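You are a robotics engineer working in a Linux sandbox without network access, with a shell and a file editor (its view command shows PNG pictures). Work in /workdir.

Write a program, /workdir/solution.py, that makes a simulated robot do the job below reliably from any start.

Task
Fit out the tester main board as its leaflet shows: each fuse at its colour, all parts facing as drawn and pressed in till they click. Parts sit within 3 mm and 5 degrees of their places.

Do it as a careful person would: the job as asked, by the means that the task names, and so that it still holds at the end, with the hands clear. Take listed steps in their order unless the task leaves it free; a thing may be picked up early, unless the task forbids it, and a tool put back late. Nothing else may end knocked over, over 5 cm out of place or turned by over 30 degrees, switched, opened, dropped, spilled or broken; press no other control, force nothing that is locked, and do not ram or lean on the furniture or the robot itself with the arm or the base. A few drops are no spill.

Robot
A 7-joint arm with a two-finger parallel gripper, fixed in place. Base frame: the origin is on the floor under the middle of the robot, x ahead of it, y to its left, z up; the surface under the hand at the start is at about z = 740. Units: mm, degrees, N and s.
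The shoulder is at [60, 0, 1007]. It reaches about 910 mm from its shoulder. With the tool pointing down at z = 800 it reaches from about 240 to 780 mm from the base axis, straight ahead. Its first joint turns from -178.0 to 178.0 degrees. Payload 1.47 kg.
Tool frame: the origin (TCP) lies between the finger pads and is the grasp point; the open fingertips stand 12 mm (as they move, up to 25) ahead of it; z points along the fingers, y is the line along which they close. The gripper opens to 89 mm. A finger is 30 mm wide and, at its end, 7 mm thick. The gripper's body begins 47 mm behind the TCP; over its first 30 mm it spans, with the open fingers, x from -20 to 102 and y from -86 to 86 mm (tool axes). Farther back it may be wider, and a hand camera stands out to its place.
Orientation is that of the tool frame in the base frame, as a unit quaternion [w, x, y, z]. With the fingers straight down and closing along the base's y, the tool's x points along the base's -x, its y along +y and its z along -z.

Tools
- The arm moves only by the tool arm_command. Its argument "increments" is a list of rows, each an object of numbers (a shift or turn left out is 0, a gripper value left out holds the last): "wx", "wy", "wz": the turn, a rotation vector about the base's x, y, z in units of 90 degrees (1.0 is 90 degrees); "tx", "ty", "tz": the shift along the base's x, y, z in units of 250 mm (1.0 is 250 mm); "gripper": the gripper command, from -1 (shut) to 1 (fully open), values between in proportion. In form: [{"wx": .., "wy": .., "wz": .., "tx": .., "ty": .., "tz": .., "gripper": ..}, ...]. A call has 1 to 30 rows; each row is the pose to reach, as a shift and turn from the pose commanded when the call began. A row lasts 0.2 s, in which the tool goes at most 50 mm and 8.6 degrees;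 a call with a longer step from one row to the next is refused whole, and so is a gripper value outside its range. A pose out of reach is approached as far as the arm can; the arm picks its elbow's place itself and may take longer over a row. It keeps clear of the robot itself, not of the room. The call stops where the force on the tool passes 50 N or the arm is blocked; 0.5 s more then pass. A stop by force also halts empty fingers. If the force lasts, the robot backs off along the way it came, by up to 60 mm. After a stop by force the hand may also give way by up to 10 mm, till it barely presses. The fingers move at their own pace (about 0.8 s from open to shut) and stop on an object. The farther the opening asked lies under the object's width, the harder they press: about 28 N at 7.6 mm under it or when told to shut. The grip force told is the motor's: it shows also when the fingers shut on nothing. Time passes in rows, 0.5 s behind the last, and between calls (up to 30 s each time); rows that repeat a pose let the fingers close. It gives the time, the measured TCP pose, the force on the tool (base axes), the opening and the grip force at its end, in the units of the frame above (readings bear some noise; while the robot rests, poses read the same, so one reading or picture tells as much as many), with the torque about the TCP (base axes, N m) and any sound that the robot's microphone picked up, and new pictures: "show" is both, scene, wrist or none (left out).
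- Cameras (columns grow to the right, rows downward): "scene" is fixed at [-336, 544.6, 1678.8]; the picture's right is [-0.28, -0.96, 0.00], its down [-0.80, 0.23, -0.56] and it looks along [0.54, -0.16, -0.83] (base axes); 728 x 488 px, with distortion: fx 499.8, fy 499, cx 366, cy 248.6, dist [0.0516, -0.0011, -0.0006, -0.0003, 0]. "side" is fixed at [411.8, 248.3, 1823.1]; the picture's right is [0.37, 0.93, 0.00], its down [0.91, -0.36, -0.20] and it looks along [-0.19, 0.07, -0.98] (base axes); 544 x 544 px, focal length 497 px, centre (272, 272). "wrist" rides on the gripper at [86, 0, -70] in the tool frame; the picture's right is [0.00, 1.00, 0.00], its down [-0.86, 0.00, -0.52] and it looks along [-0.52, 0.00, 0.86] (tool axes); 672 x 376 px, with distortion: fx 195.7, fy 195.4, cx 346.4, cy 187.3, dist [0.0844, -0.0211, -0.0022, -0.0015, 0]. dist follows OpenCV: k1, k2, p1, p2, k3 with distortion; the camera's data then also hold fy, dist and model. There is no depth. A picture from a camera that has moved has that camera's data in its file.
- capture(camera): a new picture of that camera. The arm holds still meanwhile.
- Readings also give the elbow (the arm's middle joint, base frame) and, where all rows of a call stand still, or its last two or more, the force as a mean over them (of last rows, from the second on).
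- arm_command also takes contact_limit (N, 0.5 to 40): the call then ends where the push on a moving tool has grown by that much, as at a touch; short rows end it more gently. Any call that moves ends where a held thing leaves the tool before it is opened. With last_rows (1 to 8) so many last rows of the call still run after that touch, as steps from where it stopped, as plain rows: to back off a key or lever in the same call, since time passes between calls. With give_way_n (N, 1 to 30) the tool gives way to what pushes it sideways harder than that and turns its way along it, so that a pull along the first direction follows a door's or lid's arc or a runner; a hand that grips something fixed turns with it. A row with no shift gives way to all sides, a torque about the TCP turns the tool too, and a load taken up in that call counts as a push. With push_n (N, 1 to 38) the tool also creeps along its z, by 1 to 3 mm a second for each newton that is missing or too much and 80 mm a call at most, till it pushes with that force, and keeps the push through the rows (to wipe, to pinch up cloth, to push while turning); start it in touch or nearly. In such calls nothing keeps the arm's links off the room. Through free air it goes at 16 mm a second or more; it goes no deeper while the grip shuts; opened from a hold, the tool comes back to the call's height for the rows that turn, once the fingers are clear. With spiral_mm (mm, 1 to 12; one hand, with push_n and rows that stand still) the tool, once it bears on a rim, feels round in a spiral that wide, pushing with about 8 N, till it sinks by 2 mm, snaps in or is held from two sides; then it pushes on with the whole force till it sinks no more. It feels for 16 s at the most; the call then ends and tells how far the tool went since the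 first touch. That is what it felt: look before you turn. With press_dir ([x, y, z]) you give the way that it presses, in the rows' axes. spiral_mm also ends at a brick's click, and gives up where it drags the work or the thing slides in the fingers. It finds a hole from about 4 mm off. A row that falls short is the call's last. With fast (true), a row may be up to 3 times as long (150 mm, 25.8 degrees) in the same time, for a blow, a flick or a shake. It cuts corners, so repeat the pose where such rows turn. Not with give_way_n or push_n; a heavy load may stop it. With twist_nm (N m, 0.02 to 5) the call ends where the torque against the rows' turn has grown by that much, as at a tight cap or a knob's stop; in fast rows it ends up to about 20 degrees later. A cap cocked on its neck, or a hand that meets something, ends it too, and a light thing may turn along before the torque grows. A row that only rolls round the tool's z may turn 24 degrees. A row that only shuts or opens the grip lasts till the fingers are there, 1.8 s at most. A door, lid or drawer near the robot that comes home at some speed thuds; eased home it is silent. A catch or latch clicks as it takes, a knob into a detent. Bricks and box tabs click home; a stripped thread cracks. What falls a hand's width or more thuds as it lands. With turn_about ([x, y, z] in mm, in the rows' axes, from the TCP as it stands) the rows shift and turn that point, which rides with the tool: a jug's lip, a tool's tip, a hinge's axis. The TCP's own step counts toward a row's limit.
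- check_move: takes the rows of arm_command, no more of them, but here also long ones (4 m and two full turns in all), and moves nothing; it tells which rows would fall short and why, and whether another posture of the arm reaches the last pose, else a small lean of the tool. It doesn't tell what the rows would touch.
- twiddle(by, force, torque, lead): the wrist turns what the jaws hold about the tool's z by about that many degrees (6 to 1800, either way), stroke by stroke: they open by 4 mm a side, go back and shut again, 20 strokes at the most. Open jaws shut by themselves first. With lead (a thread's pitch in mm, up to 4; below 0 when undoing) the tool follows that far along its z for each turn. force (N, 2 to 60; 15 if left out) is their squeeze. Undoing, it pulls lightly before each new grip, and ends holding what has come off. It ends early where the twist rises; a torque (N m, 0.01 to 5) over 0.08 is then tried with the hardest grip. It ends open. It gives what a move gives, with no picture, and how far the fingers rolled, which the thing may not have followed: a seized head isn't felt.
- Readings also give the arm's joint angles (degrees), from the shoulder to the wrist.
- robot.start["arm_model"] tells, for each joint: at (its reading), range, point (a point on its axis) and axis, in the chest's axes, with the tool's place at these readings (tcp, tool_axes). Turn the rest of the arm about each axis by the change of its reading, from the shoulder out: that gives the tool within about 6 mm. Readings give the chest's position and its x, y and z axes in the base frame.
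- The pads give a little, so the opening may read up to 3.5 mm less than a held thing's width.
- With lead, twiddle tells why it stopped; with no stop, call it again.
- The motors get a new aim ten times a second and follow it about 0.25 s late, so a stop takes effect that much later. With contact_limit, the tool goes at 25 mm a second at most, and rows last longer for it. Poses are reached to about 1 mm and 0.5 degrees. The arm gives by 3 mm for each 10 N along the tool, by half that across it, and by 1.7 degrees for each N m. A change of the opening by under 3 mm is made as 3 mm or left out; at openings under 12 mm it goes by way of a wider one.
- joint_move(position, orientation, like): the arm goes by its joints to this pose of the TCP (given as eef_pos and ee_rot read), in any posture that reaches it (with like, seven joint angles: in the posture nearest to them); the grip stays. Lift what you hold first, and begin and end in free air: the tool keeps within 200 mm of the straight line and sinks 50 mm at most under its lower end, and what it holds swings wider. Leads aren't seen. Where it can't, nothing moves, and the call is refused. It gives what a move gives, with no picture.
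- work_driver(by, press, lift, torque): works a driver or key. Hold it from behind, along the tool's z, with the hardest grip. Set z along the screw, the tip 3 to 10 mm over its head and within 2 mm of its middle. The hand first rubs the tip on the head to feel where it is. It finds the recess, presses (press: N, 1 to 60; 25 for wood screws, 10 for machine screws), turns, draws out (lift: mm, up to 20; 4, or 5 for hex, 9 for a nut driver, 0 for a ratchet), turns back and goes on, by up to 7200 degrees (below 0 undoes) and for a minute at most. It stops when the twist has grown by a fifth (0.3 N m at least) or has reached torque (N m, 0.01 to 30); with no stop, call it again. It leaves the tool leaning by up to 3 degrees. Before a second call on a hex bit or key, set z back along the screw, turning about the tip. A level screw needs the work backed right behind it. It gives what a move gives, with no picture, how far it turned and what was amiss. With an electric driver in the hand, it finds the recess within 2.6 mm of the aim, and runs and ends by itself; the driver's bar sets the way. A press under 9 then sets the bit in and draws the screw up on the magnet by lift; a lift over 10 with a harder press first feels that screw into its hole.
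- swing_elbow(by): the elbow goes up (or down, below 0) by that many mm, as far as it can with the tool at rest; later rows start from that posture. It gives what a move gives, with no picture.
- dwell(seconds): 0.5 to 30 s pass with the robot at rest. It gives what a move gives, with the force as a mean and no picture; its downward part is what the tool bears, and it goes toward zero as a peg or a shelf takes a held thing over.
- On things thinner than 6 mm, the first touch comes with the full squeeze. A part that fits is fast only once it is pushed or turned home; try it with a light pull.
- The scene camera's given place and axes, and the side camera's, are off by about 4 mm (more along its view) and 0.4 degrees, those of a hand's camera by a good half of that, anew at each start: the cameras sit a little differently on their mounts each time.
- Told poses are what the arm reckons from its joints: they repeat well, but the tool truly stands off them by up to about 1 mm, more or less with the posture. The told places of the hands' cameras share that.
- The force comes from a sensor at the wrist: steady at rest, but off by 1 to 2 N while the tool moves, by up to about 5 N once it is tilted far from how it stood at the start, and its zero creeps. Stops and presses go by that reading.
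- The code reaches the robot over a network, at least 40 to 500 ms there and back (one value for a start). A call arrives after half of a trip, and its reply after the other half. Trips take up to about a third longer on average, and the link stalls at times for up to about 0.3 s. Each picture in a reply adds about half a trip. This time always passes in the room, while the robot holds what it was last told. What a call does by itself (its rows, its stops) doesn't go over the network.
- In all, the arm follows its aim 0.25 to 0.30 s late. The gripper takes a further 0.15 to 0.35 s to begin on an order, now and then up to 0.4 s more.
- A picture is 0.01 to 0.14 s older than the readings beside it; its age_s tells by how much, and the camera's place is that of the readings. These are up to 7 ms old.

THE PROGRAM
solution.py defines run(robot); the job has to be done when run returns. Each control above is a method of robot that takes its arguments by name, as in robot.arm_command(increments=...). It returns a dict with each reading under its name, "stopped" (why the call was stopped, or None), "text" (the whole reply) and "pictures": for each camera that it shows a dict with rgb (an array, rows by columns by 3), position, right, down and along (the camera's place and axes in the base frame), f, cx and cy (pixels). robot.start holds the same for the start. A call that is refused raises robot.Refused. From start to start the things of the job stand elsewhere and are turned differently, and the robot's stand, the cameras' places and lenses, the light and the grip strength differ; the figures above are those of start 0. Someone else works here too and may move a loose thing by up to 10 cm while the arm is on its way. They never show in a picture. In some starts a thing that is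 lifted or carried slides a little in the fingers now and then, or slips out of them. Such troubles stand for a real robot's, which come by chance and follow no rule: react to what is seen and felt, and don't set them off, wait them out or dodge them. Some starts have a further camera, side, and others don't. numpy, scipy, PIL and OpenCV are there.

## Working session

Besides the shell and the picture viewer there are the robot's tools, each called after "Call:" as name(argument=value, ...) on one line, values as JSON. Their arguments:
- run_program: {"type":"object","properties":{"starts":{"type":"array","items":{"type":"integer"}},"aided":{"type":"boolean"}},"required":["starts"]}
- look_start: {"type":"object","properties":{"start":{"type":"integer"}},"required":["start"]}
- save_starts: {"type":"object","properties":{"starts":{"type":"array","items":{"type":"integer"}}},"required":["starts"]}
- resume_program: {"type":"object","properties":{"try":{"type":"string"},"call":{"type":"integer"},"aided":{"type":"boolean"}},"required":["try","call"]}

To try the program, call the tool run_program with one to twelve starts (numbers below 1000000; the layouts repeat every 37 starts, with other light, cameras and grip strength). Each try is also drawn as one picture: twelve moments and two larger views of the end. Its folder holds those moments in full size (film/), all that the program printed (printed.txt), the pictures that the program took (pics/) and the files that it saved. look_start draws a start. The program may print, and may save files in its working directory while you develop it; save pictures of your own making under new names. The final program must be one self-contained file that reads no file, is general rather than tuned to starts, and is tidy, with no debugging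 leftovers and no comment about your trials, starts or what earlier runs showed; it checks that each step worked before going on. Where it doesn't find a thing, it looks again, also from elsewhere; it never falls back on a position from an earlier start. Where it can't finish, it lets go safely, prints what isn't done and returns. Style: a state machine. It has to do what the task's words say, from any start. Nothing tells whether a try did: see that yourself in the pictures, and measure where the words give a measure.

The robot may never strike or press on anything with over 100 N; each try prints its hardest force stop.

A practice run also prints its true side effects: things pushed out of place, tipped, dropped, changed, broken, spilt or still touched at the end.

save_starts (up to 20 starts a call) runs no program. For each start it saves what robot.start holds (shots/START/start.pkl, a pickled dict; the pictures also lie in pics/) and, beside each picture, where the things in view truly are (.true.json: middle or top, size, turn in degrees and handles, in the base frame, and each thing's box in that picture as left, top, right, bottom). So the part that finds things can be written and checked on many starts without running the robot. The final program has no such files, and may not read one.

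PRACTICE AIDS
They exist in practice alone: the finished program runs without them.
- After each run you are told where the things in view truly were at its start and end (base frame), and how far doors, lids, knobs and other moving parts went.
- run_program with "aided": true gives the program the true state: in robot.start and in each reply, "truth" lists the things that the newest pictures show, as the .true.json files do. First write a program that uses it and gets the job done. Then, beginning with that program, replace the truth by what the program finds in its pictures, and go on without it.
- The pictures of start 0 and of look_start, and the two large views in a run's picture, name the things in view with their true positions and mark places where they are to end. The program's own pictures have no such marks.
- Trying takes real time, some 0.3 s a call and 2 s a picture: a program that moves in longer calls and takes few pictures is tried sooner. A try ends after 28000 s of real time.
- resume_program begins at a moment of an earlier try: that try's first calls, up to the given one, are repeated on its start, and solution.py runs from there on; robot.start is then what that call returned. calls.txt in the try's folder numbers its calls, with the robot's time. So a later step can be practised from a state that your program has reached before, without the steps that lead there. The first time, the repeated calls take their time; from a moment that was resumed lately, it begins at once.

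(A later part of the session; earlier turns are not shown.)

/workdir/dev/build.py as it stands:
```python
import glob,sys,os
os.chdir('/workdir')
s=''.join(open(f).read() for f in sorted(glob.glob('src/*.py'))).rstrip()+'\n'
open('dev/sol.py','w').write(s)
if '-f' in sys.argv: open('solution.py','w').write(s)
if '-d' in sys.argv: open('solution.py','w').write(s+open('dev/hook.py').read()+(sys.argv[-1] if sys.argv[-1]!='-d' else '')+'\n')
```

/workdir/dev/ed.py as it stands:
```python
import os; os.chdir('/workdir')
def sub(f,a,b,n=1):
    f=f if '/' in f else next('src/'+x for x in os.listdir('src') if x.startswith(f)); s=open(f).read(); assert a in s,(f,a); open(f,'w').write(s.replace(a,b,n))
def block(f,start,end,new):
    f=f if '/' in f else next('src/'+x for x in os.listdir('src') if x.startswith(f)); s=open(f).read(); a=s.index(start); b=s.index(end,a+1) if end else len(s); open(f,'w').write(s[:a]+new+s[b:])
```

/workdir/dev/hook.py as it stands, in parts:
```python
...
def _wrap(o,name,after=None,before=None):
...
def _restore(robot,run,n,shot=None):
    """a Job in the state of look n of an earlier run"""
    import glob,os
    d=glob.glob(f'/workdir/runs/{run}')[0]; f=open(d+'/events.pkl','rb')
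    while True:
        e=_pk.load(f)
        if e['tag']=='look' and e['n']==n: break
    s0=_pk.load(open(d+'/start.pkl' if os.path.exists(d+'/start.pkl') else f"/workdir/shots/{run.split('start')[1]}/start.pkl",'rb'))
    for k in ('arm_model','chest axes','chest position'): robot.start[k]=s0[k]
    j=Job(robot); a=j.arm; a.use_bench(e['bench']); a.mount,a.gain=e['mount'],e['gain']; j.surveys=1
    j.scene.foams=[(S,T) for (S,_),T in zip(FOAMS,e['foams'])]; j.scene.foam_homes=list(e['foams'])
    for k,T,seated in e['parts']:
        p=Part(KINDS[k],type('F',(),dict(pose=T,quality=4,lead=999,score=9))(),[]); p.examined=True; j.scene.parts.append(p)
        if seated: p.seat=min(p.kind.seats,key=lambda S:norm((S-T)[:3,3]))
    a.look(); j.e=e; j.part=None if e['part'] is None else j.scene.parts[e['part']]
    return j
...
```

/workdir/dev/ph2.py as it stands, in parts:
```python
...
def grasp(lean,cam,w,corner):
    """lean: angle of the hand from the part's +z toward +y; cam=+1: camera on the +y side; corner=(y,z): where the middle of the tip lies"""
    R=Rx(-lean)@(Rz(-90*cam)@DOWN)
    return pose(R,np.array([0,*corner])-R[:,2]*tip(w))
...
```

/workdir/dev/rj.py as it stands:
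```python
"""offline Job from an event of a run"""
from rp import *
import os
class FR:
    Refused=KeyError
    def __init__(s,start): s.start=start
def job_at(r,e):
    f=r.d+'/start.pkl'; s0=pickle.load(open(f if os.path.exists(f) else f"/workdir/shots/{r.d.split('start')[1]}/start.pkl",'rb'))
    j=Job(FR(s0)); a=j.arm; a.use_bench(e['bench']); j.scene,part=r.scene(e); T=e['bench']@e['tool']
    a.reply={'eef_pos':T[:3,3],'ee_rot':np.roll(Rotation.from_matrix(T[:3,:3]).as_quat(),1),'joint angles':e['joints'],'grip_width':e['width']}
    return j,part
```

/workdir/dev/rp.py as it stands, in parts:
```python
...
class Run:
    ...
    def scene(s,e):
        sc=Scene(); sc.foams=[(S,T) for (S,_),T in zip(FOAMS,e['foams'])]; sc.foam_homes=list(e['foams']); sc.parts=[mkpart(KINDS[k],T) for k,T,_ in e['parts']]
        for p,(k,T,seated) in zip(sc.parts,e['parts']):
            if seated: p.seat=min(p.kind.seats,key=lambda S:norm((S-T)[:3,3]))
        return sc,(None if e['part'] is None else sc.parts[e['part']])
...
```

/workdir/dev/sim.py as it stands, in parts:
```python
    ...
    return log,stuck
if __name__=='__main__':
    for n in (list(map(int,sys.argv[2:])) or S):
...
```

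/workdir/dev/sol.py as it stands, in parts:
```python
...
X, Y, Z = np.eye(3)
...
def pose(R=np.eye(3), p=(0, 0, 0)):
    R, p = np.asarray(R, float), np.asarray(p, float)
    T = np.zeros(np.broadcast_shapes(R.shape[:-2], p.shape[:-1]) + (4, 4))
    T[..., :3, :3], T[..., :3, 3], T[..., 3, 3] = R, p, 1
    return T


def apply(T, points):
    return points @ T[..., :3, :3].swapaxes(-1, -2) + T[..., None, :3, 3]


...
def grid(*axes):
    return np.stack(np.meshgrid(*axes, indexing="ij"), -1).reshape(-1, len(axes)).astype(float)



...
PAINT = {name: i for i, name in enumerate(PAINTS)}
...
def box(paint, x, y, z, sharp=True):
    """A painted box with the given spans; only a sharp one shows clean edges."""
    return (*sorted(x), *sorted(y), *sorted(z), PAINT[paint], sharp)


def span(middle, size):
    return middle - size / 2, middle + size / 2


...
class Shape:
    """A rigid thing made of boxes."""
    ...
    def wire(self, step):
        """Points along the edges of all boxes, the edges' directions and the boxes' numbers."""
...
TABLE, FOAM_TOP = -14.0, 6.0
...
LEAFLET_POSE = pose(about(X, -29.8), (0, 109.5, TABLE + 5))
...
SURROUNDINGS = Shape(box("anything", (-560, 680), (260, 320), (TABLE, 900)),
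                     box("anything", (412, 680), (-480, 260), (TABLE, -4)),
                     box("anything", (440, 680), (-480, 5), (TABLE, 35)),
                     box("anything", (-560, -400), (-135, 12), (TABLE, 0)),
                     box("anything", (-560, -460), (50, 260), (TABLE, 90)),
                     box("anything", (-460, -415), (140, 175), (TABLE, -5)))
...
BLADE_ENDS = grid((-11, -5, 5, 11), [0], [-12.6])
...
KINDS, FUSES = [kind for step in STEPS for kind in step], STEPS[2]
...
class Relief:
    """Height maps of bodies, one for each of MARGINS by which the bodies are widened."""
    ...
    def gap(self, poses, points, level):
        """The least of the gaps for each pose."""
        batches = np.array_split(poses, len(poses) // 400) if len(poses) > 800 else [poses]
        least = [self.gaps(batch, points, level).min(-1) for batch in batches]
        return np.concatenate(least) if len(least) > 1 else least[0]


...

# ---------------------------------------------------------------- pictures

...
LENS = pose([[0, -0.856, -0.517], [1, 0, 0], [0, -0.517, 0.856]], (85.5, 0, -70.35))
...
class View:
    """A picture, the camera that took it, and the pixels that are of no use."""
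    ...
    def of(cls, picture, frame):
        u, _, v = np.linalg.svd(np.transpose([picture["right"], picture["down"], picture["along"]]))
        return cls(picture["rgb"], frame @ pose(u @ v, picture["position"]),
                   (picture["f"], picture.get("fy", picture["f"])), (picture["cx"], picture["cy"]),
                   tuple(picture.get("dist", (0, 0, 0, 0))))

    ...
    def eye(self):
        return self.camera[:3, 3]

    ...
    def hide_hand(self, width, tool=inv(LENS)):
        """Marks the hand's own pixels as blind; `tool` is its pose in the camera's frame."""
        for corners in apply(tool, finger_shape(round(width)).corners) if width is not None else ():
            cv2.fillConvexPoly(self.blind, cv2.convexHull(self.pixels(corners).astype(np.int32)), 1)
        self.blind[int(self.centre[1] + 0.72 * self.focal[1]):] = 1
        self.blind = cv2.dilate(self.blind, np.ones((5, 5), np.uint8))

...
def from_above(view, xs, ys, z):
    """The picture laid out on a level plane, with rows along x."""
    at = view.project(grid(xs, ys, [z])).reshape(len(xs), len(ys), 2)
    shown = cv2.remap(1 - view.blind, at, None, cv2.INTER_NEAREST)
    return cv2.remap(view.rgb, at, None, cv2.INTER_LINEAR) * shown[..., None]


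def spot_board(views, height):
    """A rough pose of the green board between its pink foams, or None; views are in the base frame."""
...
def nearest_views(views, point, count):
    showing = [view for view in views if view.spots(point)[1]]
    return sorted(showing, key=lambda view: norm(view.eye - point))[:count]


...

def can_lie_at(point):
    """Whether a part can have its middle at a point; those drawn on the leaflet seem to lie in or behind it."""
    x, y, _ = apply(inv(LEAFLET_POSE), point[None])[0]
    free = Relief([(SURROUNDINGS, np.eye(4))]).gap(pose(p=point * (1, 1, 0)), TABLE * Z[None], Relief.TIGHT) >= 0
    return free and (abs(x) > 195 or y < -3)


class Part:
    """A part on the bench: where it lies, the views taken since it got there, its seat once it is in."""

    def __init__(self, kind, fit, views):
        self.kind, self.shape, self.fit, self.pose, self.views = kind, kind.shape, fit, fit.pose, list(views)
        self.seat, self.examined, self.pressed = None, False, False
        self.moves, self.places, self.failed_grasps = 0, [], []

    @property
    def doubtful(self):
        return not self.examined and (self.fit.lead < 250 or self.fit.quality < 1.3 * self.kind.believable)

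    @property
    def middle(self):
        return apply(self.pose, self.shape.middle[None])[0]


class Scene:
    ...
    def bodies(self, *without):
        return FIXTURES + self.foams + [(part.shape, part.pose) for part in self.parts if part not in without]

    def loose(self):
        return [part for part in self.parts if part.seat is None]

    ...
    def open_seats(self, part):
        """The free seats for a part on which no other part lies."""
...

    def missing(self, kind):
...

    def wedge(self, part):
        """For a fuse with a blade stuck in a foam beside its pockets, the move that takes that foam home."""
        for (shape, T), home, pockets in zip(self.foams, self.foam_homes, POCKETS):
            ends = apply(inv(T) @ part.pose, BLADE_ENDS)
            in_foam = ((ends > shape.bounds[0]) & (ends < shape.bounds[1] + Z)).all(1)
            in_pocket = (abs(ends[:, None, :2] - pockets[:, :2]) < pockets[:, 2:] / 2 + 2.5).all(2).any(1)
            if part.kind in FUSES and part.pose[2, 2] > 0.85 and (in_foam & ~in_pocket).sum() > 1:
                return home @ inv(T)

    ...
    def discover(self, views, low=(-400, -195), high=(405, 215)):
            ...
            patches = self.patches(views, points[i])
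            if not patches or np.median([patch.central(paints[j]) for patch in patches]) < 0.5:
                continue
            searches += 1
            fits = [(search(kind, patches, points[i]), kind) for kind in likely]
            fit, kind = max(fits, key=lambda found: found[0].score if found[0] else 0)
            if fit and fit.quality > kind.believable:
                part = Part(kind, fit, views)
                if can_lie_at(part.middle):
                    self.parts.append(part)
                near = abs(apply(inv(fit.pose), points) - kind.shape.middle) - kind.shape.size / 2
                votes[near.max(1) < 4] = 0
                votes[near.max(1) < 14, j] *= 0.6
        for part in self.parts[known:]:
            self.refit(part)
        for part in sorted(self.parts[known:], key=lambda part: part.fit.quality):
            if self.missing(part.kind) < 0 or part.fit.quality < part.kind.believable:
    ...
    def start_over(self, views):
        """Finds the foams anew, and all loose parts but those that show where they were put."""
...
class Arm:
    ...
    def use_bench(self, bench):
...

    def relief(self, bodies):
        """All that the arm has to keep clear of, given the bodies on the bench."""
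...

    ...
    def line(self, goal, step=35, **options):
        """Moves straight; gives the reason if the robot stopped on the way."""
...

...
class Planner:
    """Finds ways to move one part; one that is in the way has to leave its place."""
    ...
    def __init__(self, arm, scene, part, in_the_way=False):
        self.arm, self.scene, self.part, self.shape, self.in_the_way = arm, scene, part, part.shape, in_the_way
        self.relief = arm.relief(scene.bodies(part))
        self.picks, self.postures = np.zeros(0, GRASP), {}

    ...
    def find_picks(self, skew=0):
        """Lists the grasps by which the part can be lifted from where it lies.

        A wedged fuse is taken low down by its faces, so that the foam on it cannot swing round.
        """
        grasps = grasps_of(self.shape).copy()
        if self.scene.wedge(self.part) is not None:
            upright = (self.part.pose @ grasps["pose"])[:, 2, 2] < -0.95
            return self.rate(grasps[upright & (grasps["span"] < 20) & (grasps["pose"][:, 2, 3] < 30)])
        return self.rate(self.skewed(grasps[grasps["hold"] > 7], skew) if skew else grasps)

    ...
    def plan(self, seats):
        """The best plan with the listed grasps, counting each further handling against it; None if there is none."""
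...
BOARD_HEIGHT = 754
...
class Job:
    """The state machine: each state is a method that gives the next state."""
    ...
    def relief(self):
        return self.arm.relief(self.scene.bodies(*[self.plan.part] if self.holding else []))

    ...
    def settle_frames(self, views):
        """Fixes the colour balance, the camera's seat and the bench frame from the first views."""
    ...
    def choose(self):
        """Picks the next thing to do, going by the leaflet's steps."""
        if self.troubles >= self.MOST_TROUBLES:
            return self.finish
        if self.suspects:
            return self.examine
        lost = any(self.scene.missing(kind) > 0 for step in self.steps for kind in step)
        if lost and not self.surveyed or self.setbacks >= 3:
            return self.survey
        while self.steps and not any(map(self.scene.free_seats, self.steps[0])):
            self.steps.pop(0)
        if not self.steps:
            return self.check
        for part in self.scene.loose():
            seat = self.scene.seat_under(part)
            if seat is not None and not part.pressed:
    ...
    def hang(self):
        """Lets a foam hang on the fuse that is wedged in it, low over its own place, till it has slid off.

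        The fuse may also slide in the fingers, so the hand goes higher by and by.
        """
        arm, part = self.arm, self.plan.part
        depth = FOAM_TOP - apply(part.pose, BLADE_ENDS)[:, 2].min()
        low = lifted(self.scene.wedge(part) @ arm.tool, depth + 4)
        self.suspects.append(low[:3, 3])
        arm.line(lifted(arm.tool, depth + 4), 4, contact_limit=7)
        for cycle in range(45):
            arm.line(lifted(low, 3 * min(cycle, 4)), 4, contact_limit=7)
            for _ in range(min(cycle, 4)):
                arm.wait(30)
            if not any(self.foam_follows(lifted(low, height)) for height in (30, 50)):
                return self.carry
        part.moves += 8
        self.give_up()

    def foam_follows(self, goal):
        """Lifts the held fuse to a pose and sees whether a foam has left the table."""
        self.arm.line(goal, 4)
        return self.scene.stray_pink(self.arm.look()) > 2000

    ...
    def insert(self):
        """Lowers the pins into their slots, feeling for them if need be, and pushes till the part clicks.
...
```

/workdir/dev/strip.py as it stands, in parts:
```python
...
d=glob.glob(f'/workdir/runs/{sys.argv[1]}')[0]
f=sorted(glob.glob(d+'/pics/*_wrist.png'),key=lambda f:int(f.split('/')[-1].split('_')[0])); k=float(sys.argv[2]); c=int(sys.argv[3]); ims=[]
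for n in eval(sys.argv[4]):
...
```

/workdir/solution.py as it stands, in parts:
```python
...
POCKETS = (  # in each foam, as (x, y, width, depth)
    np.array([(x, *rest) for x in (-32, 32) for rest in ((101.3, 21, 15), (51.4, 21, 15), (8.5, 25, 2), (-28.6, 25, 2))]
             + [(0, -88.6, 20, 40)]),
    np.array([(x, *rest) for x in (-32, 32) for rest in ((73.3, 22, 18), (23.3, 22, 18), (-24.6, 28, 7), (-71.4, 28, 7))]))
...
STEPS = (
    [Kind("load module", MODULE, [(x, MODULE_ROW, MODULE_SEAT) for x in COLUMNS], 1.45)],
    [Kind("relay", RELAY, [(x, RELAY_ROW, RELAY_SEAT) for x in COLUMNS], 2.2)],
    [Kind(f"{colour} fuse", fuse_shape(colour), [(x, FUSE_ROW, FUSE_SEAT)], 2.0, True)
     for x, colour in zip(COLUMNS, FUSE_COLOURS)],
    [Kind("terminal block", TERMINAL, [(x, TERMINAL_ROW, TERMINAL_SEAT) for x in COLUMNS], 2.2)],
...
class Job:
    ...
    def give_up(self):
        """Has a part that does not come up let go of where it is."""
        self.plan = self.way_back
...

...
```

```bash
cd /workdir; sed -n 44,109p src/22_models.py; cat src/24_relief.py | sed -n 1,49p; grep -n "SURROUNDINGS\|BLADE_ENDS\|-400\|-375\|-370" src/*.py | cut -c1-150
```

```text
    np.array([(x, *rest) for x in (-32, 32) for rest in ((73.3, 22, 18), (23.3, 22, 18), (-24.6, 28, 7), (-71.4, 28, 7))]))
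FIXTURES = [(BENCH, np.eye(4)), (BOARD, np.eye(4)), (LEAFLET, LEAFLET_POSE)]
SURROUNDINGS = Shape(box("anything", (-560, 680), (260, 320), (TABLE, 900)),
                     box("anything", (412, 680), (-480, 260), (TABLE, -4)),
                     box("anything", (440, 680), (-480, 5), (TABLE, 35)),
                     box("anything", (-560, -400), (-135, 12), (TABLE, 0)),
                     box("anything", (-560, -460), (50, 260), (TABLE, 90)),
                     box("anything", (-460, -415), (140, 175), (TABLE, -5)))

MODULE = Shape(
    box("purple", span(0, 32), span(0, 23.7), (2.5, 4.1)),
    box("fins", span(0, 29.9), (-11.4, 2.7), (4.1, 7.3), False),
    *[box("fins", span(4.07 * (i - 3.5), 1.5), (-11.5, 2.8), (4.1, 21)) for i in range(8)],
    box("gaps", span(0, 28), (-11, 2.3), (7.3, 20.5), False),
    *[box("black", span(x, 6.2), span(7.3, 6.2), (4.1, 15), False) for x in (-8, 8)],
    *[box("metal", span(x, 5.4), span(7.3, 5.4), (15, 15.1), False) for x in (-8, 8)],
    *[box("black", span(0, width), span(y, 2.5), (0, 2.5), False) for y, width in ((-8, 21), (8, 13))],
    *[box("gold", span(0, width), span(y, 0.6), (-7, 0), False) for y, width in ((-8, 20), (8, 12))])
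RELAY = Shape(
    box("blue", span(0, 27.4), span(0, 21.4), (4, 33.5)),
    box("black", span(0, 27.8), span(0, 21.8), (0, 4)),
    box("lettering", span(0, 21.4), (1.7, 6.8), (33.5, 33.55), False),
    box("lettering", span(0, 21), (-5.2, -1.7), (33.5, 33.55), False),
    *[box("gold", span(x, 4.8), span(y, 1.2), (-8.1, 0))
      for x, y in ((-6.5, -6), (0, -6), (6.5, -6), (-3.25, 6), (3.25, 6))])
TERMINAL = Shape(
    box("green", span(0, 30.6), span(0, 14.4), (0, 19.6)),
    box("green", span(0, 27.2), span(0, 5), (-8.2, 0)),
    *[box("hole", span(7.6 * (i - 1.5), 4.8), (-7.25, -7.2), (6.7, 13.3)) for i in range(4)],
    *[box("screw", span(7.6 * (i - 1.5), 4), span(0.7, 4), (19.6, 19.65), False) for i in range(4)])
CONTROLLER = Shape(
    box("maroon", span(0, 26), span(0, 54), (2.5, 4.1)),
    box("metal", span(0, 23.7), (-11.9, 24), (4.1, 11.5)),
    box("white", span(0, 20), (-5.9, 18.2), (11.5, 11.55)),
    box("metal", span(0, 8.4), (-27.4, -20.4), (4.1, 6.8)),
    *[box("black", span(x, 4.6), span(0, 46), (0, 2.5), False) for x in (-9, 9)],
    *[box("gold", span(x, 0.6), span(0, length), (-7, 0), False) for x, length in ((-9, 29), (9, 39))])
BLADE_ENDS = grid((-11, -5, 5, 11), [0], [-12.6])


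def fuse_shape(colour):
    return Shape(box(colour, span(0, 29), span(0, 6.5), (0, 18.3)),
                 box(colour, span(0, 29), span(0, 8.6), (18.3, 21.3)),
                 *[box("metal", span(x, 8.2), span(0, 1), (-12.6, 0)) for x in (-8, 8)])


class Kind:
    """A sort of part: its shape, the poses that it is to end in, the least quality of a true fit."""

    def __init__(self, name, shape, seats, believable, reversible=False):
        self.name, self.shape, self.believable, self.reversible = name, shape, believable, reversible
        self.paint, self.seats = shape.paint[0], [pose(p=seat) for seat in seats]

    def turned(self, A, B):
        """The angle between two poses of such a part."""
        return min(angle_between(A, B), angle_between(A @ HALF_TURN, B) if self.reversible else 180)


STEPS = (
    [Kind("load module", MODULE, [(x, MODULE_ROW, MODULE_SEAT) for x in COLUMNS], 1.45)],
    [Kind("relay", RELAY, [(x, RELAY_ROW, RELAY_SEAT) for x in COLUMNS], 2.2)],
    [Kind(f"{colour} fuse", fuse_shape(colour), [(x, FUSE_ROW, FUSE_SEAT)], 2.0, True)
     for x, colour in zip(COLUMNS, FUSE_COLOURS)],
    [Kind("terminal block", TERMINAL, [(x, TERMINAL_ROW, TERMINAL_SEAT) for x in COLUMNS], 2.2)],
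    [Kind("controller", CONTROLLER, [CONTROLLER_SEAT], 1.6)])
KINDS, FUSES = [kind for step in STEPS for kind in step], STEPS[2]


# ---------------------------------------------------------------- free space

class Relief:
    """Height maps of bodies, one for each of MARGINS by which the bodies are widened."""
    MARGINS, CORNER, SIZE = (1, 3, 6, 14), np.array([-560, -480]), np.array([1240, 800])
    TIGHT, SNUG, ROOMY, WIDE = range(4)

    def __init__(self, bodies):
        self.height = np.full((len(self.MARGINS), *self.SIZE), TABLE, np.float32)
        for shape, T in bodies:
            window, height = self.tile(shape, T.tobytes())
            np.maximum(self.height[window], height, out=self.height[window])

    @classmethod
    @lru_cache(64)
    def tile(cls, shape, packed_pose):
        T = np.frombuffer(packed_pose).reshape(4, 4)
        corners = apply(T, shape.corners)[..., :2] - cls.CORNER
        first, last = (np.clip(ends, 0, cls.SIZE).astype(int) for ends in (corners.min(1) - 2, corners.max(1) + 2))
        start, stop = np.maximum(first.min(0) - 15, 0), np.minimum(last.max(0) + 15, cls.SIZE)
        height = np.full(stop - start, TABLE, np.float32)
        for low, high, a, b in zip(shape.low, shape.high, first, last):
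            above = grid(np.arange(a[0], b[0]), np.arange(a[1], b[1]), [1000]) + [*cls.CORNER, 0]
            top = 1000 - cut(low - [0.3, 0.3, 0], high + [0.3, 0.3, 0], apply(inv(T), above), -T[2, :3])[0]
            window = height[a[0] - start[0]:b[0] - start[0], a[1] - start[1]:b[1] - start[1]]
            np.maximum(window, top.reshape(b - a), out=window)
        discs = [cv2.getStructuringElement(cv2.MORPH_ELLIPSE, (2 * r + 1,) * 2) for r in cls.MARGINS]
        return np.s_[:, start[0]:stop[0], start[1]:stop[1]], np.array([cv2.dilate(height, disc) for disc in discs])

    def gaps(self, poses, points, level):
        """How far above the map each point is when it rides on each pose."""
        points = np.c_[points, np.ones(len(points))].T.astype(np.float32)
        x, y, z = np.moveaxis(poses[..., :3, :], -2, 0).astype(np.float32) @ points
        i, j = (np.clip(v + np.float32(0.5 - corner), 0, size - 1).astype(np.int32)
                for v, corner, size in zip((x, y), self.CORNER, self.SIZE))
        return z - self.height[level].take(i * self.SIZE[1] + j)

    def gap(self, poses, points, level):
        """The least of the gaps for each pose."""
        batches = np.array_split(poses, len(poses) // 400) if len(poses) > 800 else [poses]
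        least = [self.gaps(batch, points, level).min(-1) for batch in batches]
        return np.concatenate(least) if len(least) > 1 else least[0]


@lru_cache(None)
def ground():
    return Relief([(BOARD, np.eye(4))])
src/22_models.py:46:SURROUNDINGS = Shape(box("anything", (-560, 680), (260, 320), (TABLE, 900)),
src/22_models.py:49:                     box("anything", (-560, -400), (-135, 12), (TABLE, 0)),
src/22_models.py:81:BLADE_ENDS = grid((-11, -5, 5, 11), [0], [-12.6])
src/32_bench.py:41:    points = grid(np.arange(-400, 400, 8), np.arange(-175, 220, 8), [TABLE])
src/34_parts.py:115:    free = Relief([(SURROUNDINGS, np.eye(4))]).gap(pose(p=point * (1, 1, 0)), TABLE * Z[None], Relief.TIGHT) >= 0
src/34_parts.py:163:            ends = apply(inv(T) @ part.pose, BLADE_ENDS)
src/34_parts.py:232:    def discover(self, views, low=(-400, -195), high=(405, 215)):
src/34_parts.py:287:        self.discover(views, np.maximum(point[:2] - 130, (-400, -195)), np.minimum(point[:2] + 130, (405, 215)))
src/40_arm.py:125:        return Relief(bodies + [(SURROUNDINGS, np.eye(4)), self.column])
src/40_arm.py:282:        low, high = np.minimum(ends.min(0) - 12, (-370, -140)), np.maximum(ends.max(0) + 12, (360, 170))
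src/50_plan.py:193:        places = grid(np.arange(-375, 361, 5), np.arange(-145, 141, 5))
src/60_job.py:247:        depth = FOAM_TOP - apply(part.pose, BLADE_ENDS)[:, 2].min()
```

```bash
cd /workdir/dev; export OMP_NUM_THREADS=1 OPENBLAS_NUM_THREADS=1; cat > off.py <<'EOF'
"""offline Job after the first survey of a clean run"""
from rj import *
def load(f,T):
    p=json.load(open(f[:-3]+'json')); p['rgb']=np.array(Image.open(f).convert('RGB')); return View.of(p,T)
def job(run,n=23):
    d=glob.glob(f'/workdir/runs/{run}')[0]; s0=pickle.load(open(f"/workdir/shots/{run.split('start')[1]}/start.pkl",'rb'))
    j=Job(FR(s0)); a=j.arm; a.use_bench(spot_board([View.of(p,np.eye(4)) for p in s0['pictures'].values()],BOARD_HEIGHT))
    fs=sorted(glob.glob(d+'/pics/*_wrist.png'),key=lambda f:int(f.split('/')[-1].split('_')[0]))[1:n+1]
    views=[load(f,inv(a.bench)) for f in fs]
    for v in views: v.hide_hand(89,inv(LENS))
    j.settle_frames(views); return j,views
if __name__=='__main__':
    ims=[]
    for run in sys.argv[1:]:
        j,views=job(run)
        xs,ys=np.arange(-480,-300,.5),np.arange(-190,70,.5)
        for v in nearest_views(views,np.array([-400,-60,-10.]),2):
            im=from_above(v,xs,ys,TABLE+4).clip(0,255).astype(np.uint8).transpose(1,0,2)[::-1].copy()
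            for x in range(-480,-300,20): cv2.putText(im,str(-x),(int((x+480)*2)-10,12),0,.35,(255,0,255)); cv2.line(im,(int((x+480)*2),14),(int((x+480)*2),24),(255,0,255))
            for y in range(-180,70,20): cv2.putText(im,str(y),(0,int((70-y)*2)+3),0,.35,(255,0,255))
            ims.append(im)
    Image.fromarray(np.hstack(ims)).save(f'/tmp/{sys.argv[1][-2:]}.png')
EOF
sleep 3; (python3 off.py 054_start33 & python3 off.py 054_start35 & python3 off.py 054_start36; wait) 2>&1 | tail -5; python3 -c "
import cv2,numpy as np
cv2.imwrite('/tmp/a.png',np.hstack([cv2.imread('/tmp/33.png'),cv2.imread('/tmp/35.png'),cv2.imread('/tmp/36.png')[:,:360]]))"
```

```text
(no output)
```

View /tmp/a.png

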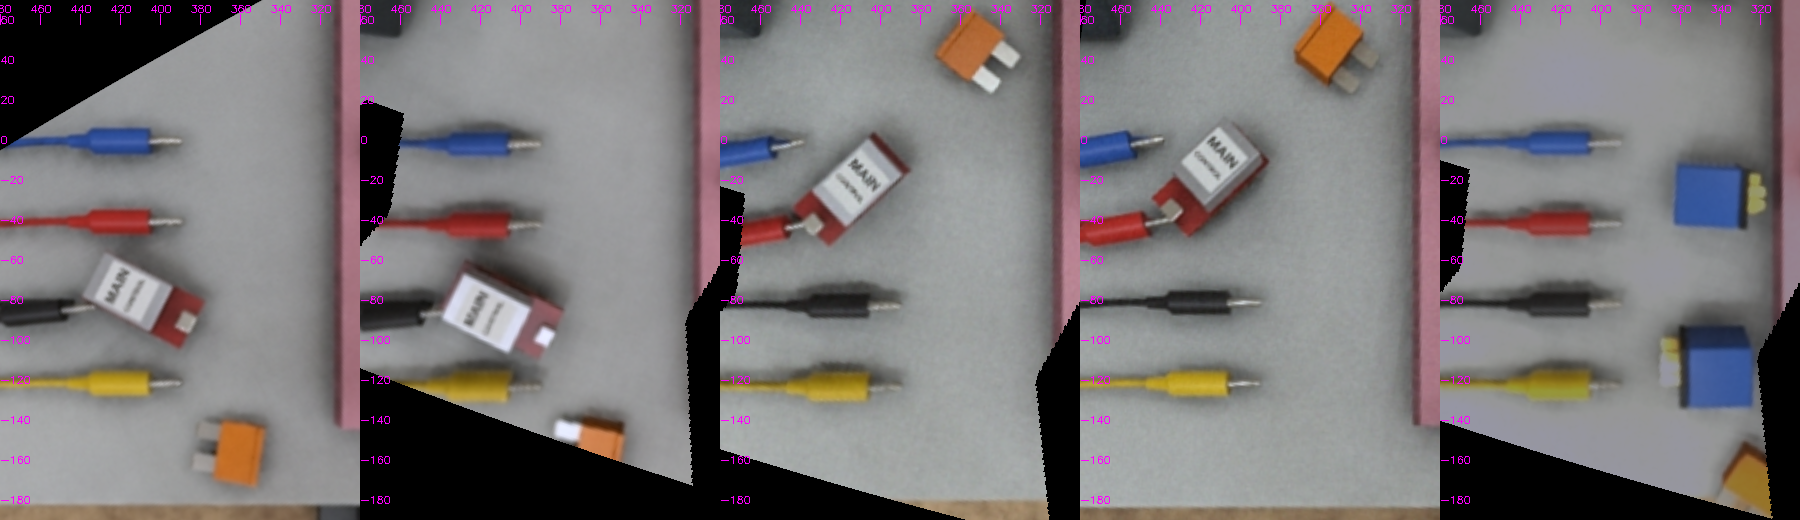

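```bash
cd /workdir/dev; export OMP_NUM_THREADS=1 OPENBLAS_NUM_THREADS=1; python3 - <<'EOF'
from ed import *
sub('22','''                     box("anything", (-560, -400), (-135, 12), (TABLE, 0)),
''','')
sub('22','''(140, 175), (TABLE, -5)))
''','''(140, 175), (TABLE, -5)))
LEAD, LEAD_ENDS = Shape(box("anything", (-160, 0), span(0, 12), (TABLE, -1))), -400
LEAD_ROWS = {PAINT["blue"]: 0, PAINT["red"]: -41, PAINT["black"]: -81, PAINT["yellow"]: -121}
WORKTOP = (-440, -195), (405, 215)
''')
sub('22','''BLADE_ENDS = grid((-11, -5, 5, 11), [0], [-12.6])
''','')
sub('22','''        self.paint, self.seats = shape.paint[0], [pose(p=seat) for seat in seats]
''','''        self.paint, self.seats = shape.paint[0], [pose(p=seat) for seat in seats]
        self.pin_ends = shape.corners[shape.corners[..., 2] < shape.bounds[0, 2] + 0.1] * (0.9, 0.9, 1)
''')
block('34','def can_lie_at','class Part:','''def plausible(part):
    """Whether a part can be where it seems to be, and is neither drawn on the leaflet nor the plug of a lead."""
    point = part.middle
    x, y, _ = apply(inv(LEAFLET_POSE), point[None])[0]
    free = Relief([(SURROUNDINGS, np.eye(4))]).gap(pose(p=point * (1, 1, 0)), TABLE * Z[None], Relief.TIGHT) >= 0
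    plug = point[0] < LEAD_ENDS and abs(point[1] - LEAD_ROWS.get(part.kind.paint, np.inf)) < 20
    return free and not plug and (abs(x) > 195 or y < -3)


''')
sub('34','if can_lie_at(part.middle):','if plausible(part):')
sub('34','low=(-400, -195), high=(405, 215)','low=WORKTOP[0], high=WORKTOP[1]')
sub('34','np.maximum(point[:2] - 130, (-400, -195)), np.minimum(point[:2] + 130, (405, 215))','np.maximum(point[:2] - 130, WORKTOP[0]), np.minimum(point[:2] + 130, WORKTOP[1])')
sub('34','''    def loose(self):''','''    def obstacles(self, *without):
        """The bodies and the test leads, which are loose and end short of any part that lies among them."""
        x, y, _ = np.concatenate([np.zeros((0, 3))] + [apply(part.pose, part.shape.wire(5)[0]) for part in self.parts]).T
        ends = [(round(np.min(x[abs(y - row) < 8] - 12, initial=LEAD_ENDS)), row, 0) for row in LEAD_ROWS.values()]
        return self.bodies(*without) + [(LEAD, pose(p=end)) for end in ends]

    def loose(self):''')
sub('34','"""For a fuse with a blade stuck in a foam beside its pockets,','"""For a part with pins stuck in a foam beside its pockets,')
sub('34','apply(inv(T) @ part.pose, BLADE_ENDS)','apply(inv(T) @ part.pose, part.kind.pin_ends)')
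sub('34','if part.kind in FUSES and part.pose[2, 2] > 0.85 and (in_foam & ~in_pocket).sum() > 1:','if part.pose[2, 2] > 0.85 and (in_foam & ~in_pocket).mean() > 0.3:')
sub('50','arm.relief(scene.bodies(part))','arm.relief(scene.obstacles(part))')
sub('50','if self.scene.wedge(self.part) is not None:','if self.part.kind in FUSES and self.scene.wedge(self.part) is not None:')
sub('60','self.arm.relief(self.scene.bodies(','self.arm.relief(self.scene.obstacles(')
sub('60','apply(part.pose, BLADE_ENDS)','apply(part.pose, part.kind.pin_ends)')
sub('60','Lets a foam hang on the fuse that','Lets a foam hang on the part that')
sub('60','The fuse may also slide in the fingers','The part may also slide in the fingers')
sub('60','Lifts the held fuse to','Lifts the held part to')
sub('60','if lost and not self.surveyed or self.setbacks >= 3:','if lost and not self.surveyed and self.surveys < self.MOST_SURVEYS / 2 or self.setbacks >= 3:')
EOF
python3 build.py; cat > /tmp/c.py <<'EOF'
import sys; sys.path.insert(0,'/workdir/dev')
from off import *
import time
for run in sys.argv[1:]:
    j,views=job(run); t=time.time(); j.scene.start_over(views); sc=j.scene
    print(run,'parts',len(sc.parts),'missing',[k.name for k in KINDS if sc.missing(k)],round(time.time()-t),'leads',[T[0,3] for S,T in sc.obstacles() if S is LEAD])
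    for p in sc.parts:
        w=sc.wedge(p) is not None
        if w or p.middle[0]<-345:
            pl=Planner(j.arm,sc,p).find_picks().plan(sc.open_seats(p))
            print('  ',p.kind.name,p.middle.round(),p.pose[2,:3].round(1),'q',round(p.fit.quality,1),'lead',int(p.fit.lead),'WEDGE'*w,pl and (round(float(pl.score),1),'seat' if pl.seat is not None else 'park',int(pl.grasp['span']),int(pl.grasp['opening']),round(float(pl.grasp['hold'])),(p.pose@pl.grasp['pose'])[2,2].round(2)))
EOF
(python3 /tmp/c.py 054_start33 054_start36 >/tmp/o1 2>&1 & python3 /tmp/c.py 054_start35 > /tmp/o2 2>&1; cat > /tmp/d.py <<'EOF'
import sys; sys.path.insert(0,'/workdir/dev')
from rp import *
seen=set()
for d in sorted(glob.glob('/workdir/runs/0[24][0-8]_*/events.pkl'))[::-1]:
    name=d.split('/')[3]; L=int(name.split('start')[1])%37
    if L in seen or name[:3] not in ('028','040','044','047'): continue
    r=Run(name)
    if not r.first: continue
    seen.add(L); sc,_=r.scene(r.first); w=[(p.kind.name,p.middle.round().tolist()) for p in sc.parts if sc.wedge(p) is not None]
    if w: print(L,w)
print(len(seen),'layouts')
EOF
python3 /tmp/d.py; wait); cat /tmp/o1 /tmp/o2 | tail -30
```

```text
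1 [('orange fuse', [-275.0, -46.0, 11.0])]
20 [('green fuse', [-244.0, -75.0, 11.0])]
7 [('red fuse', [-298.0, -27.0, 11.0])]
25 layouts
054_start33 parts 17 missing [] 18 leads [np.float64(-400.0), np.float64(-400.0), np.float64(-448.0), np.float64(-400.0)]
   orange fuse [-367. -155.  -10.] [-0. -1.  0.] q 3.7 lead 2265  (-1.6, 'park', 29, 43, 9, np.float64(-1.0))
   controller [-407.  -82.   -5.] [0. 0. 1.] q 3.2 lead 2164  (4.0, 'seat', 26, 40, 13, np.float64(-1.0))
054_start36 parts 15 missing ['load module', 'orange fuse'] 13 leads [np.float64(-400.0), np.float64(-400.0), np.float64(-400.0), np.float64(-400.0)]
   relay [-240. -106.   20.] [ 0. -0.  1.] q 3.9 lead 58 WEDGE (4.7, 'seat', 28, 42, 18, np.float64(-1.0))
   relay [-348. -109.   -3.] [-0.  1. -0.] q 4.1 lead 274  (-2.0, 'park', 28, 42, 11, np.float64(-0.92))
   controller [-355.   89.   -5.] [-0.  0.  1.] q 2.6 lead 1345  (2.3, 'seat', 26, 40, 11, np.float64(-0.99))
054_start35 parts 17 missing [] 20 leads [np.float64(-425.0), np.float64(-451.0), np.float64(-400.0), np.float64(-400.0)]
   orange fuse [-351.   43.  -11.] [ 0.  -1.   0.1] q 4.1 lead 2786  (-2.2, 'park', 29, 43, 9, np.float64(-1.0))
   controller [-413.  -24.   -5.] [0. 0. 1.] q 2.7 lead 1713  (2.9, 'seat', 26, 40, 13, np.float64(-1.0))
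```

```bash
cd /workdir; export OMP_NUM_THREADS=1; cd dev; python3 - <<'EOF'
from rp import *
for n in ('052_start83','040_start83','052_start131'):
    r=Run(n); sc,_=r.scene(r.first)
    for p in sc.parts:
        if p.kind in FUSES and p.pose[2,2]>.85: print(n,p.kind.name,(inv(sc.foams[0][1])@p.pose)[:3,3].round(1),sc.wedge(p) is not None)
print(POCKETS[0])
EOF
cd ..; cat > /tmp/w3.py <<'EOF'
def _only(r,pre,t,j):
    if j.surveys==1:
        w=[p for p in j.scene.parts if j.scene.wedge(p) is not None]
        j.steps=[(w[0].kind,) if w else STEPS[4]]
        if w:
            j.scene.missing=lambda k:0
            for p in j.scene.parts:
                if p is not w[0]: p.moves=99
_wrap(Job,'survey',_only)
Job.check=lambda j:j.finish
_np=Job.next_plan
def next_plan(j,due):
    global on_board
    on_board=lambda p:False
    if getattr(j,'_hung',0): j.steps=[]; raise SystemExit
    return _np(j,due)
Job.next_plan=next_plan
_ff=Job.foam_follows
def foam_follows(j,goal):
    r=_ff(j,goal); j._k=getattr(j,'_k',0)+1
    if j._k>=4: j._hung=1; j.give_up()
    return r
Job.foam_follows=foam_follows
_run2=run
def run(robot):
    try: _run2(robot)
    except SystemExit: pass
EOF
python3 dev/build.py -d "$(cat /tmp/w3.py)"; python3 -m py_compile solution.py
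```

```text
052_start83 orange fuse [-21.7  57.5   6.5] False
052_start83 green fuse [ 31.8 -28.4   5.8] False
040_start83 orange fuse [-22.1  57.6   6.5] False
040_start83 green fuse [ 32.  -28.5   5.8] False
052_start131 green fuse [ 10.4 -51.4   6.8] True
052_start131 red fuse [-32.    8.8   5.9] False
[[-32.  101.3  21.   15. ]
 [-32.   51.4  21.   15. ]
 [-32.    8.5  25.    2. ]
 [-32.  -28.6  25.    2. ]
 [ 32.  101.3  21.   15. ]
 [ 32.   51.4  21.   15. ]
 [ 32.    8.5  25.    2. ]
 [ 32.  -28.6  25.    2. ]
 [  0.  -88.6  20.   40. ]]
```

Call:
run_program(starts=[33,35,36])

```text
start 33: the program ran to its end; ended at 393 s after 255 calls; force stops 0; side effects: none; picture: runs/056_start33/film.png
truly, at the start (base frame, mm): load module middle [409.0, -362.0, 754.0], turned -1.0 degrees; load module middle [388.0, -161.0, 752.0], turned 1.0 degrees; load module middle [468.0, -336.0, 754.0], turned 163.0 degrees; load module middle [274.0, -262.0, 754.0], turned -120.0 degrees; blue relay middle [595.0, 267.0, 751.0], turned -13.0 degrees; blue relay middle [530.0, -24.0, 757.0], turned 0.0 degrees; blue relay middle [387.0, 180.0, 758.0], turned 136.0 degrees; blue relay middle [269.0, 138.0, 751.0], turned -70.0 degrees; green blade fuse middle [298.0, 179.0, 744.0], turned 128.0 degrees; red blade fuse middle [420.0, 307.0, 765.0], turned -90.0 degrees; yellow blade fuse middle [420.0, 243.0, 765.0], turned -90.0 degrees; orange blade fuse middle [279.0, 387.0, 744.0], turned -9.0 degrees; green terminal block middle [536.0, -357.0, 747.0], turned 115.0 degrees; green terminal block middle [308.0, -111.0, 747.0], turned 162.0 degrees; green terminal block middle [463.0, -143.0, 749.0], turned -70.0 degrees; green terminal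 block middle [449.0, -8.0, 768.0], turned 170.0 degrees
truly, at the end (base frame, mm): load module middle [409.0, -362.0, 754.0], turned -1.0 degrees; load module middle [388.0, -161.0, 752.0], turned 1.0 degrees; load module middle [468.0, -336.0, 754.0], turned 163.0 degrees; load module middle [274.0, -262.0, 754.0], turned -120.0 degrees; blue relay middle [595.0, 267.0, 751.0], turned -13.0 degrees; blue relay middle [530.0, -24.0, 757.0], turned 0.0 degrees; blue relay middle [387.0, 180.0, 758.0], turned 136.0 degrees; blue relay middle [269.0, 138.0, 751.0], turned -70.0 degrees; green blade fuse middle [298.0, 179.0, 744.0], turned 128.0 degrees; red blade fuse middle [420.0, 307.0, 765.0], turned -90.0 degrees; yellow blade fuse middle [420.0, 243.0, 765.0], turned -90.0 degrees; orange blade fuse middle [279.0, 387.0, 744.0], turned -9.0 degrees; green terminal block middle [536.0, -357.0, 747.0], turned 115.0 degrees; green terminal block middle [308.0, -111.0, 747.0], turned 162.0 degrees; green terminal block middle [463.0, -143.0, 749.0], turned -70.0 degrees; green terminal block middle [449.0, -8.0, 768.0], turned 170.0 degrees
carry: the part slipped out of the fingers
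Not fitted: 4 load module, 4 relay, 1 green fuse, 1 red fuse, 1 yellow fuse, 1 orange fuse, 4 terminal block

start 35: the program ran to its end; ended at 188 s after 128 calls; force stops 0; side effects: none; picture: runs/056_start35/film.png
truly, at the start (base frame, mm): load module middle [448.0, 122.0, 754.0], turned -109.0 degrees; load module middle [499.0, 353.0, 754.0], turned -68.0 degrees; load module middle [445.0, 301.0, 756.0], turned 83.0 degrees; load module middle [354.0, 237.0, 754.0], turned 107.0 degrees; blue relay middle [245.0, 352.0, 754.0], turned -6.0 degrees; blue relay middle [183.0, 526.0, 751.0], turned 110.0 degrees; blue relay middle [129.0, 391.0, 751.0], turned 162.0 degrees; blue relay middle [400.0, 457.0, 775.0], turned 141.0 degrees; green blade fuse middle [263.0, 735.0, 744.0], turned 104.0 degrees; red blade fuse middle [115.0, 620.0, 765.0], turned -45.0 degrees; yellow blade fuse middle [217.0, 565.0, 746.0], turned 53.0 degrees; orange blade fuse middle [111.0, 706.0, 744.0], turned -173.0 degrees; green terminal block middle [673.0, 263.0, 747.0], turned -39.0 degrees; green terminal block middle [544.0, 138.0, 747.0], turned -78.0 degrees; green terminal block middle [291.0, 265.0, 747.0], turned -96.0 degrees; green terminal block middle [396.0, 189.0, 747.0], turned 121.0 degrees
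truly, at the end (base frame, mm): load module middle [448.0, 122.0, 754.0], turned -109.0 degrees; load module middle [499.0, 353.0, 754.0], turned -68.0 degrees; load module middle [445.0, 301.0, 756.0], turned 83.0 degrees; load module middle [354.0, 237.0, 754.0], turned 107.0 degrees; blue relay middle [245.0, 352.0, 754.0], turned -6.0 degrees; blue relay middle [183.0, 526.0, 751.0], turned 110.0 degrees; blue relay middle [129.0, 391.0, 751.0], turned 162.0 degrees; blue relay middle [400.0, 457.0, 775.0], turned 141.0 degrees; green blade fuse middle [263.0, 735.0, 744.0], turned 104.0 degrees; red blade fuse middle [115.0, 620.0, 765.0], turned -45.0 degrees; yellow blade fuse middle [217.0, 565.0, 746.0], turned 53.0 degrees; orange blade fuse middle [111.0, 706.0, 744.0], turned -173.0 degrees; green terminal block middle [673.0, 263.0, 747.0], turned -39.0 degrees; green terminal block middle [544.0, 138.0, 747.0], turned -78.0 degrees; green terminal block middle [291.0, 265.0, 747.0], turned -96.0 degrees; green terminal block middle [396.0, 189.0, 747.0], turned 121.0 degrees
Not fitted: 4 load module, 4 relay, 1 green fuse, 1 red fuse, 1 yellow fuse, 1 orange fuse, 4 terminal block

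start 36: the program ran to its end; ended at 418 s after 174 calls; force stops 0; side effects: none; picture: runs/056_start36/film.png
truly, at the start (base frame, mm): load module middle [264.0, 259.0, 754.0], turned -166.0 degrees; load module middle [454.0, 119.0, 754.0], turned -165.0 degrees; load module middle [466.0, 305.0, 754.0], turned -142.0 degrees; load module middle [356.0, 256.0, 756.0], turned -49.0 degrees; blue relay middle [69.0, 651.0, 751.0], turned -138.0 degrees; blue relay middle [6.0, 597.0, 751.0], turned 45.0 degrees; blue relay middle [85.0, 522.0, 774.0], turned 45.0 degrees; blue relay middle [196.0, 425.0, 760.0], turned 5.0 degrees; green blade fuse middle [53.0, 475.0, 744.0], turned -41.0 degrees; red blade fuse middle [115.0, 620.0, 765.0], turned -45.0 degrees; yellow blade fuse middle [120.0, 466.0, 744.0], turned -3.0 degrees; orange blade fuse middle [-25.0, 533.0, 744.0], turned 103.0 degrees; green terminal block middle [403.0, 200.0, 747.0], turned 172.0 degrees; green terminal block middle [420.0, 288.0, 747.0], turned -119.0 degrees; green terminal block middle [364.0, 221.0, 747.0], turned -131.0 degrees; green terminal block middle [628.0, 223.0, 747.0], turned -174.0 degrees
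truly, at the end (base frame, mm): load module middle [264.0, 259.0, 754.0], turned -166.0 degrees; load module middle [454.0, 119.0, 754.0], turned -165.0 degrees; load module middle [466.0, 305.0, 754.0], turned -142.0 degrees; load module middle [356.0, 256.0, 756.0], turned -49.0 degrees; blue relay middle [69.0, 651.0, 751.0], turned -138.0 degrees; blue relay middle [6.0, 597.0, 751.0], turned 45.0 degrees; blue relay middle [85.0, 523.0, 775.0], turned 45.0 degrees; blue relay middle [196.0, 425.0, 760.0], turned 5.0 degrees; green blade fuse middle [53.0, 475.0, 744.0], turned -41.0 degrees; red blade fuse middle [116.0, 621.0, 765.0], turned -45.0 degrees; yellow blade fuse middle [120.0, 466.0, 744.0], turned -3.0 degrees; orange blade fuse middle [-25.0, 533.0, 744.0], turned 103.0 degrees; green terminal block middle [403.0, 200.0, 747.0], turned 172.0 degrees; green terminal block middle [420.0, 288.0, 747.0], turned -119.0 degrees; green terminal block middle [364.0, 221.0, 747.0], turned -131.0 degrees; green terminal block middle [628.0, 223.0, 747.0], turned -174.0 degrees
hang: the relay does not come up
```

```bash
cd /workdir; for s in 33 35 36; do echo == $s; cut -c1-170 runs/055_start$s/log.txt | head -40; done
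```

```text
== 33
== 35
== 36cut: runs/055_start33/log.txt: No such file or directory
cut: runs/055_start35/log.txt: No such file or directory
cut: runs/055_start36/log.txt: No such file or directory
```

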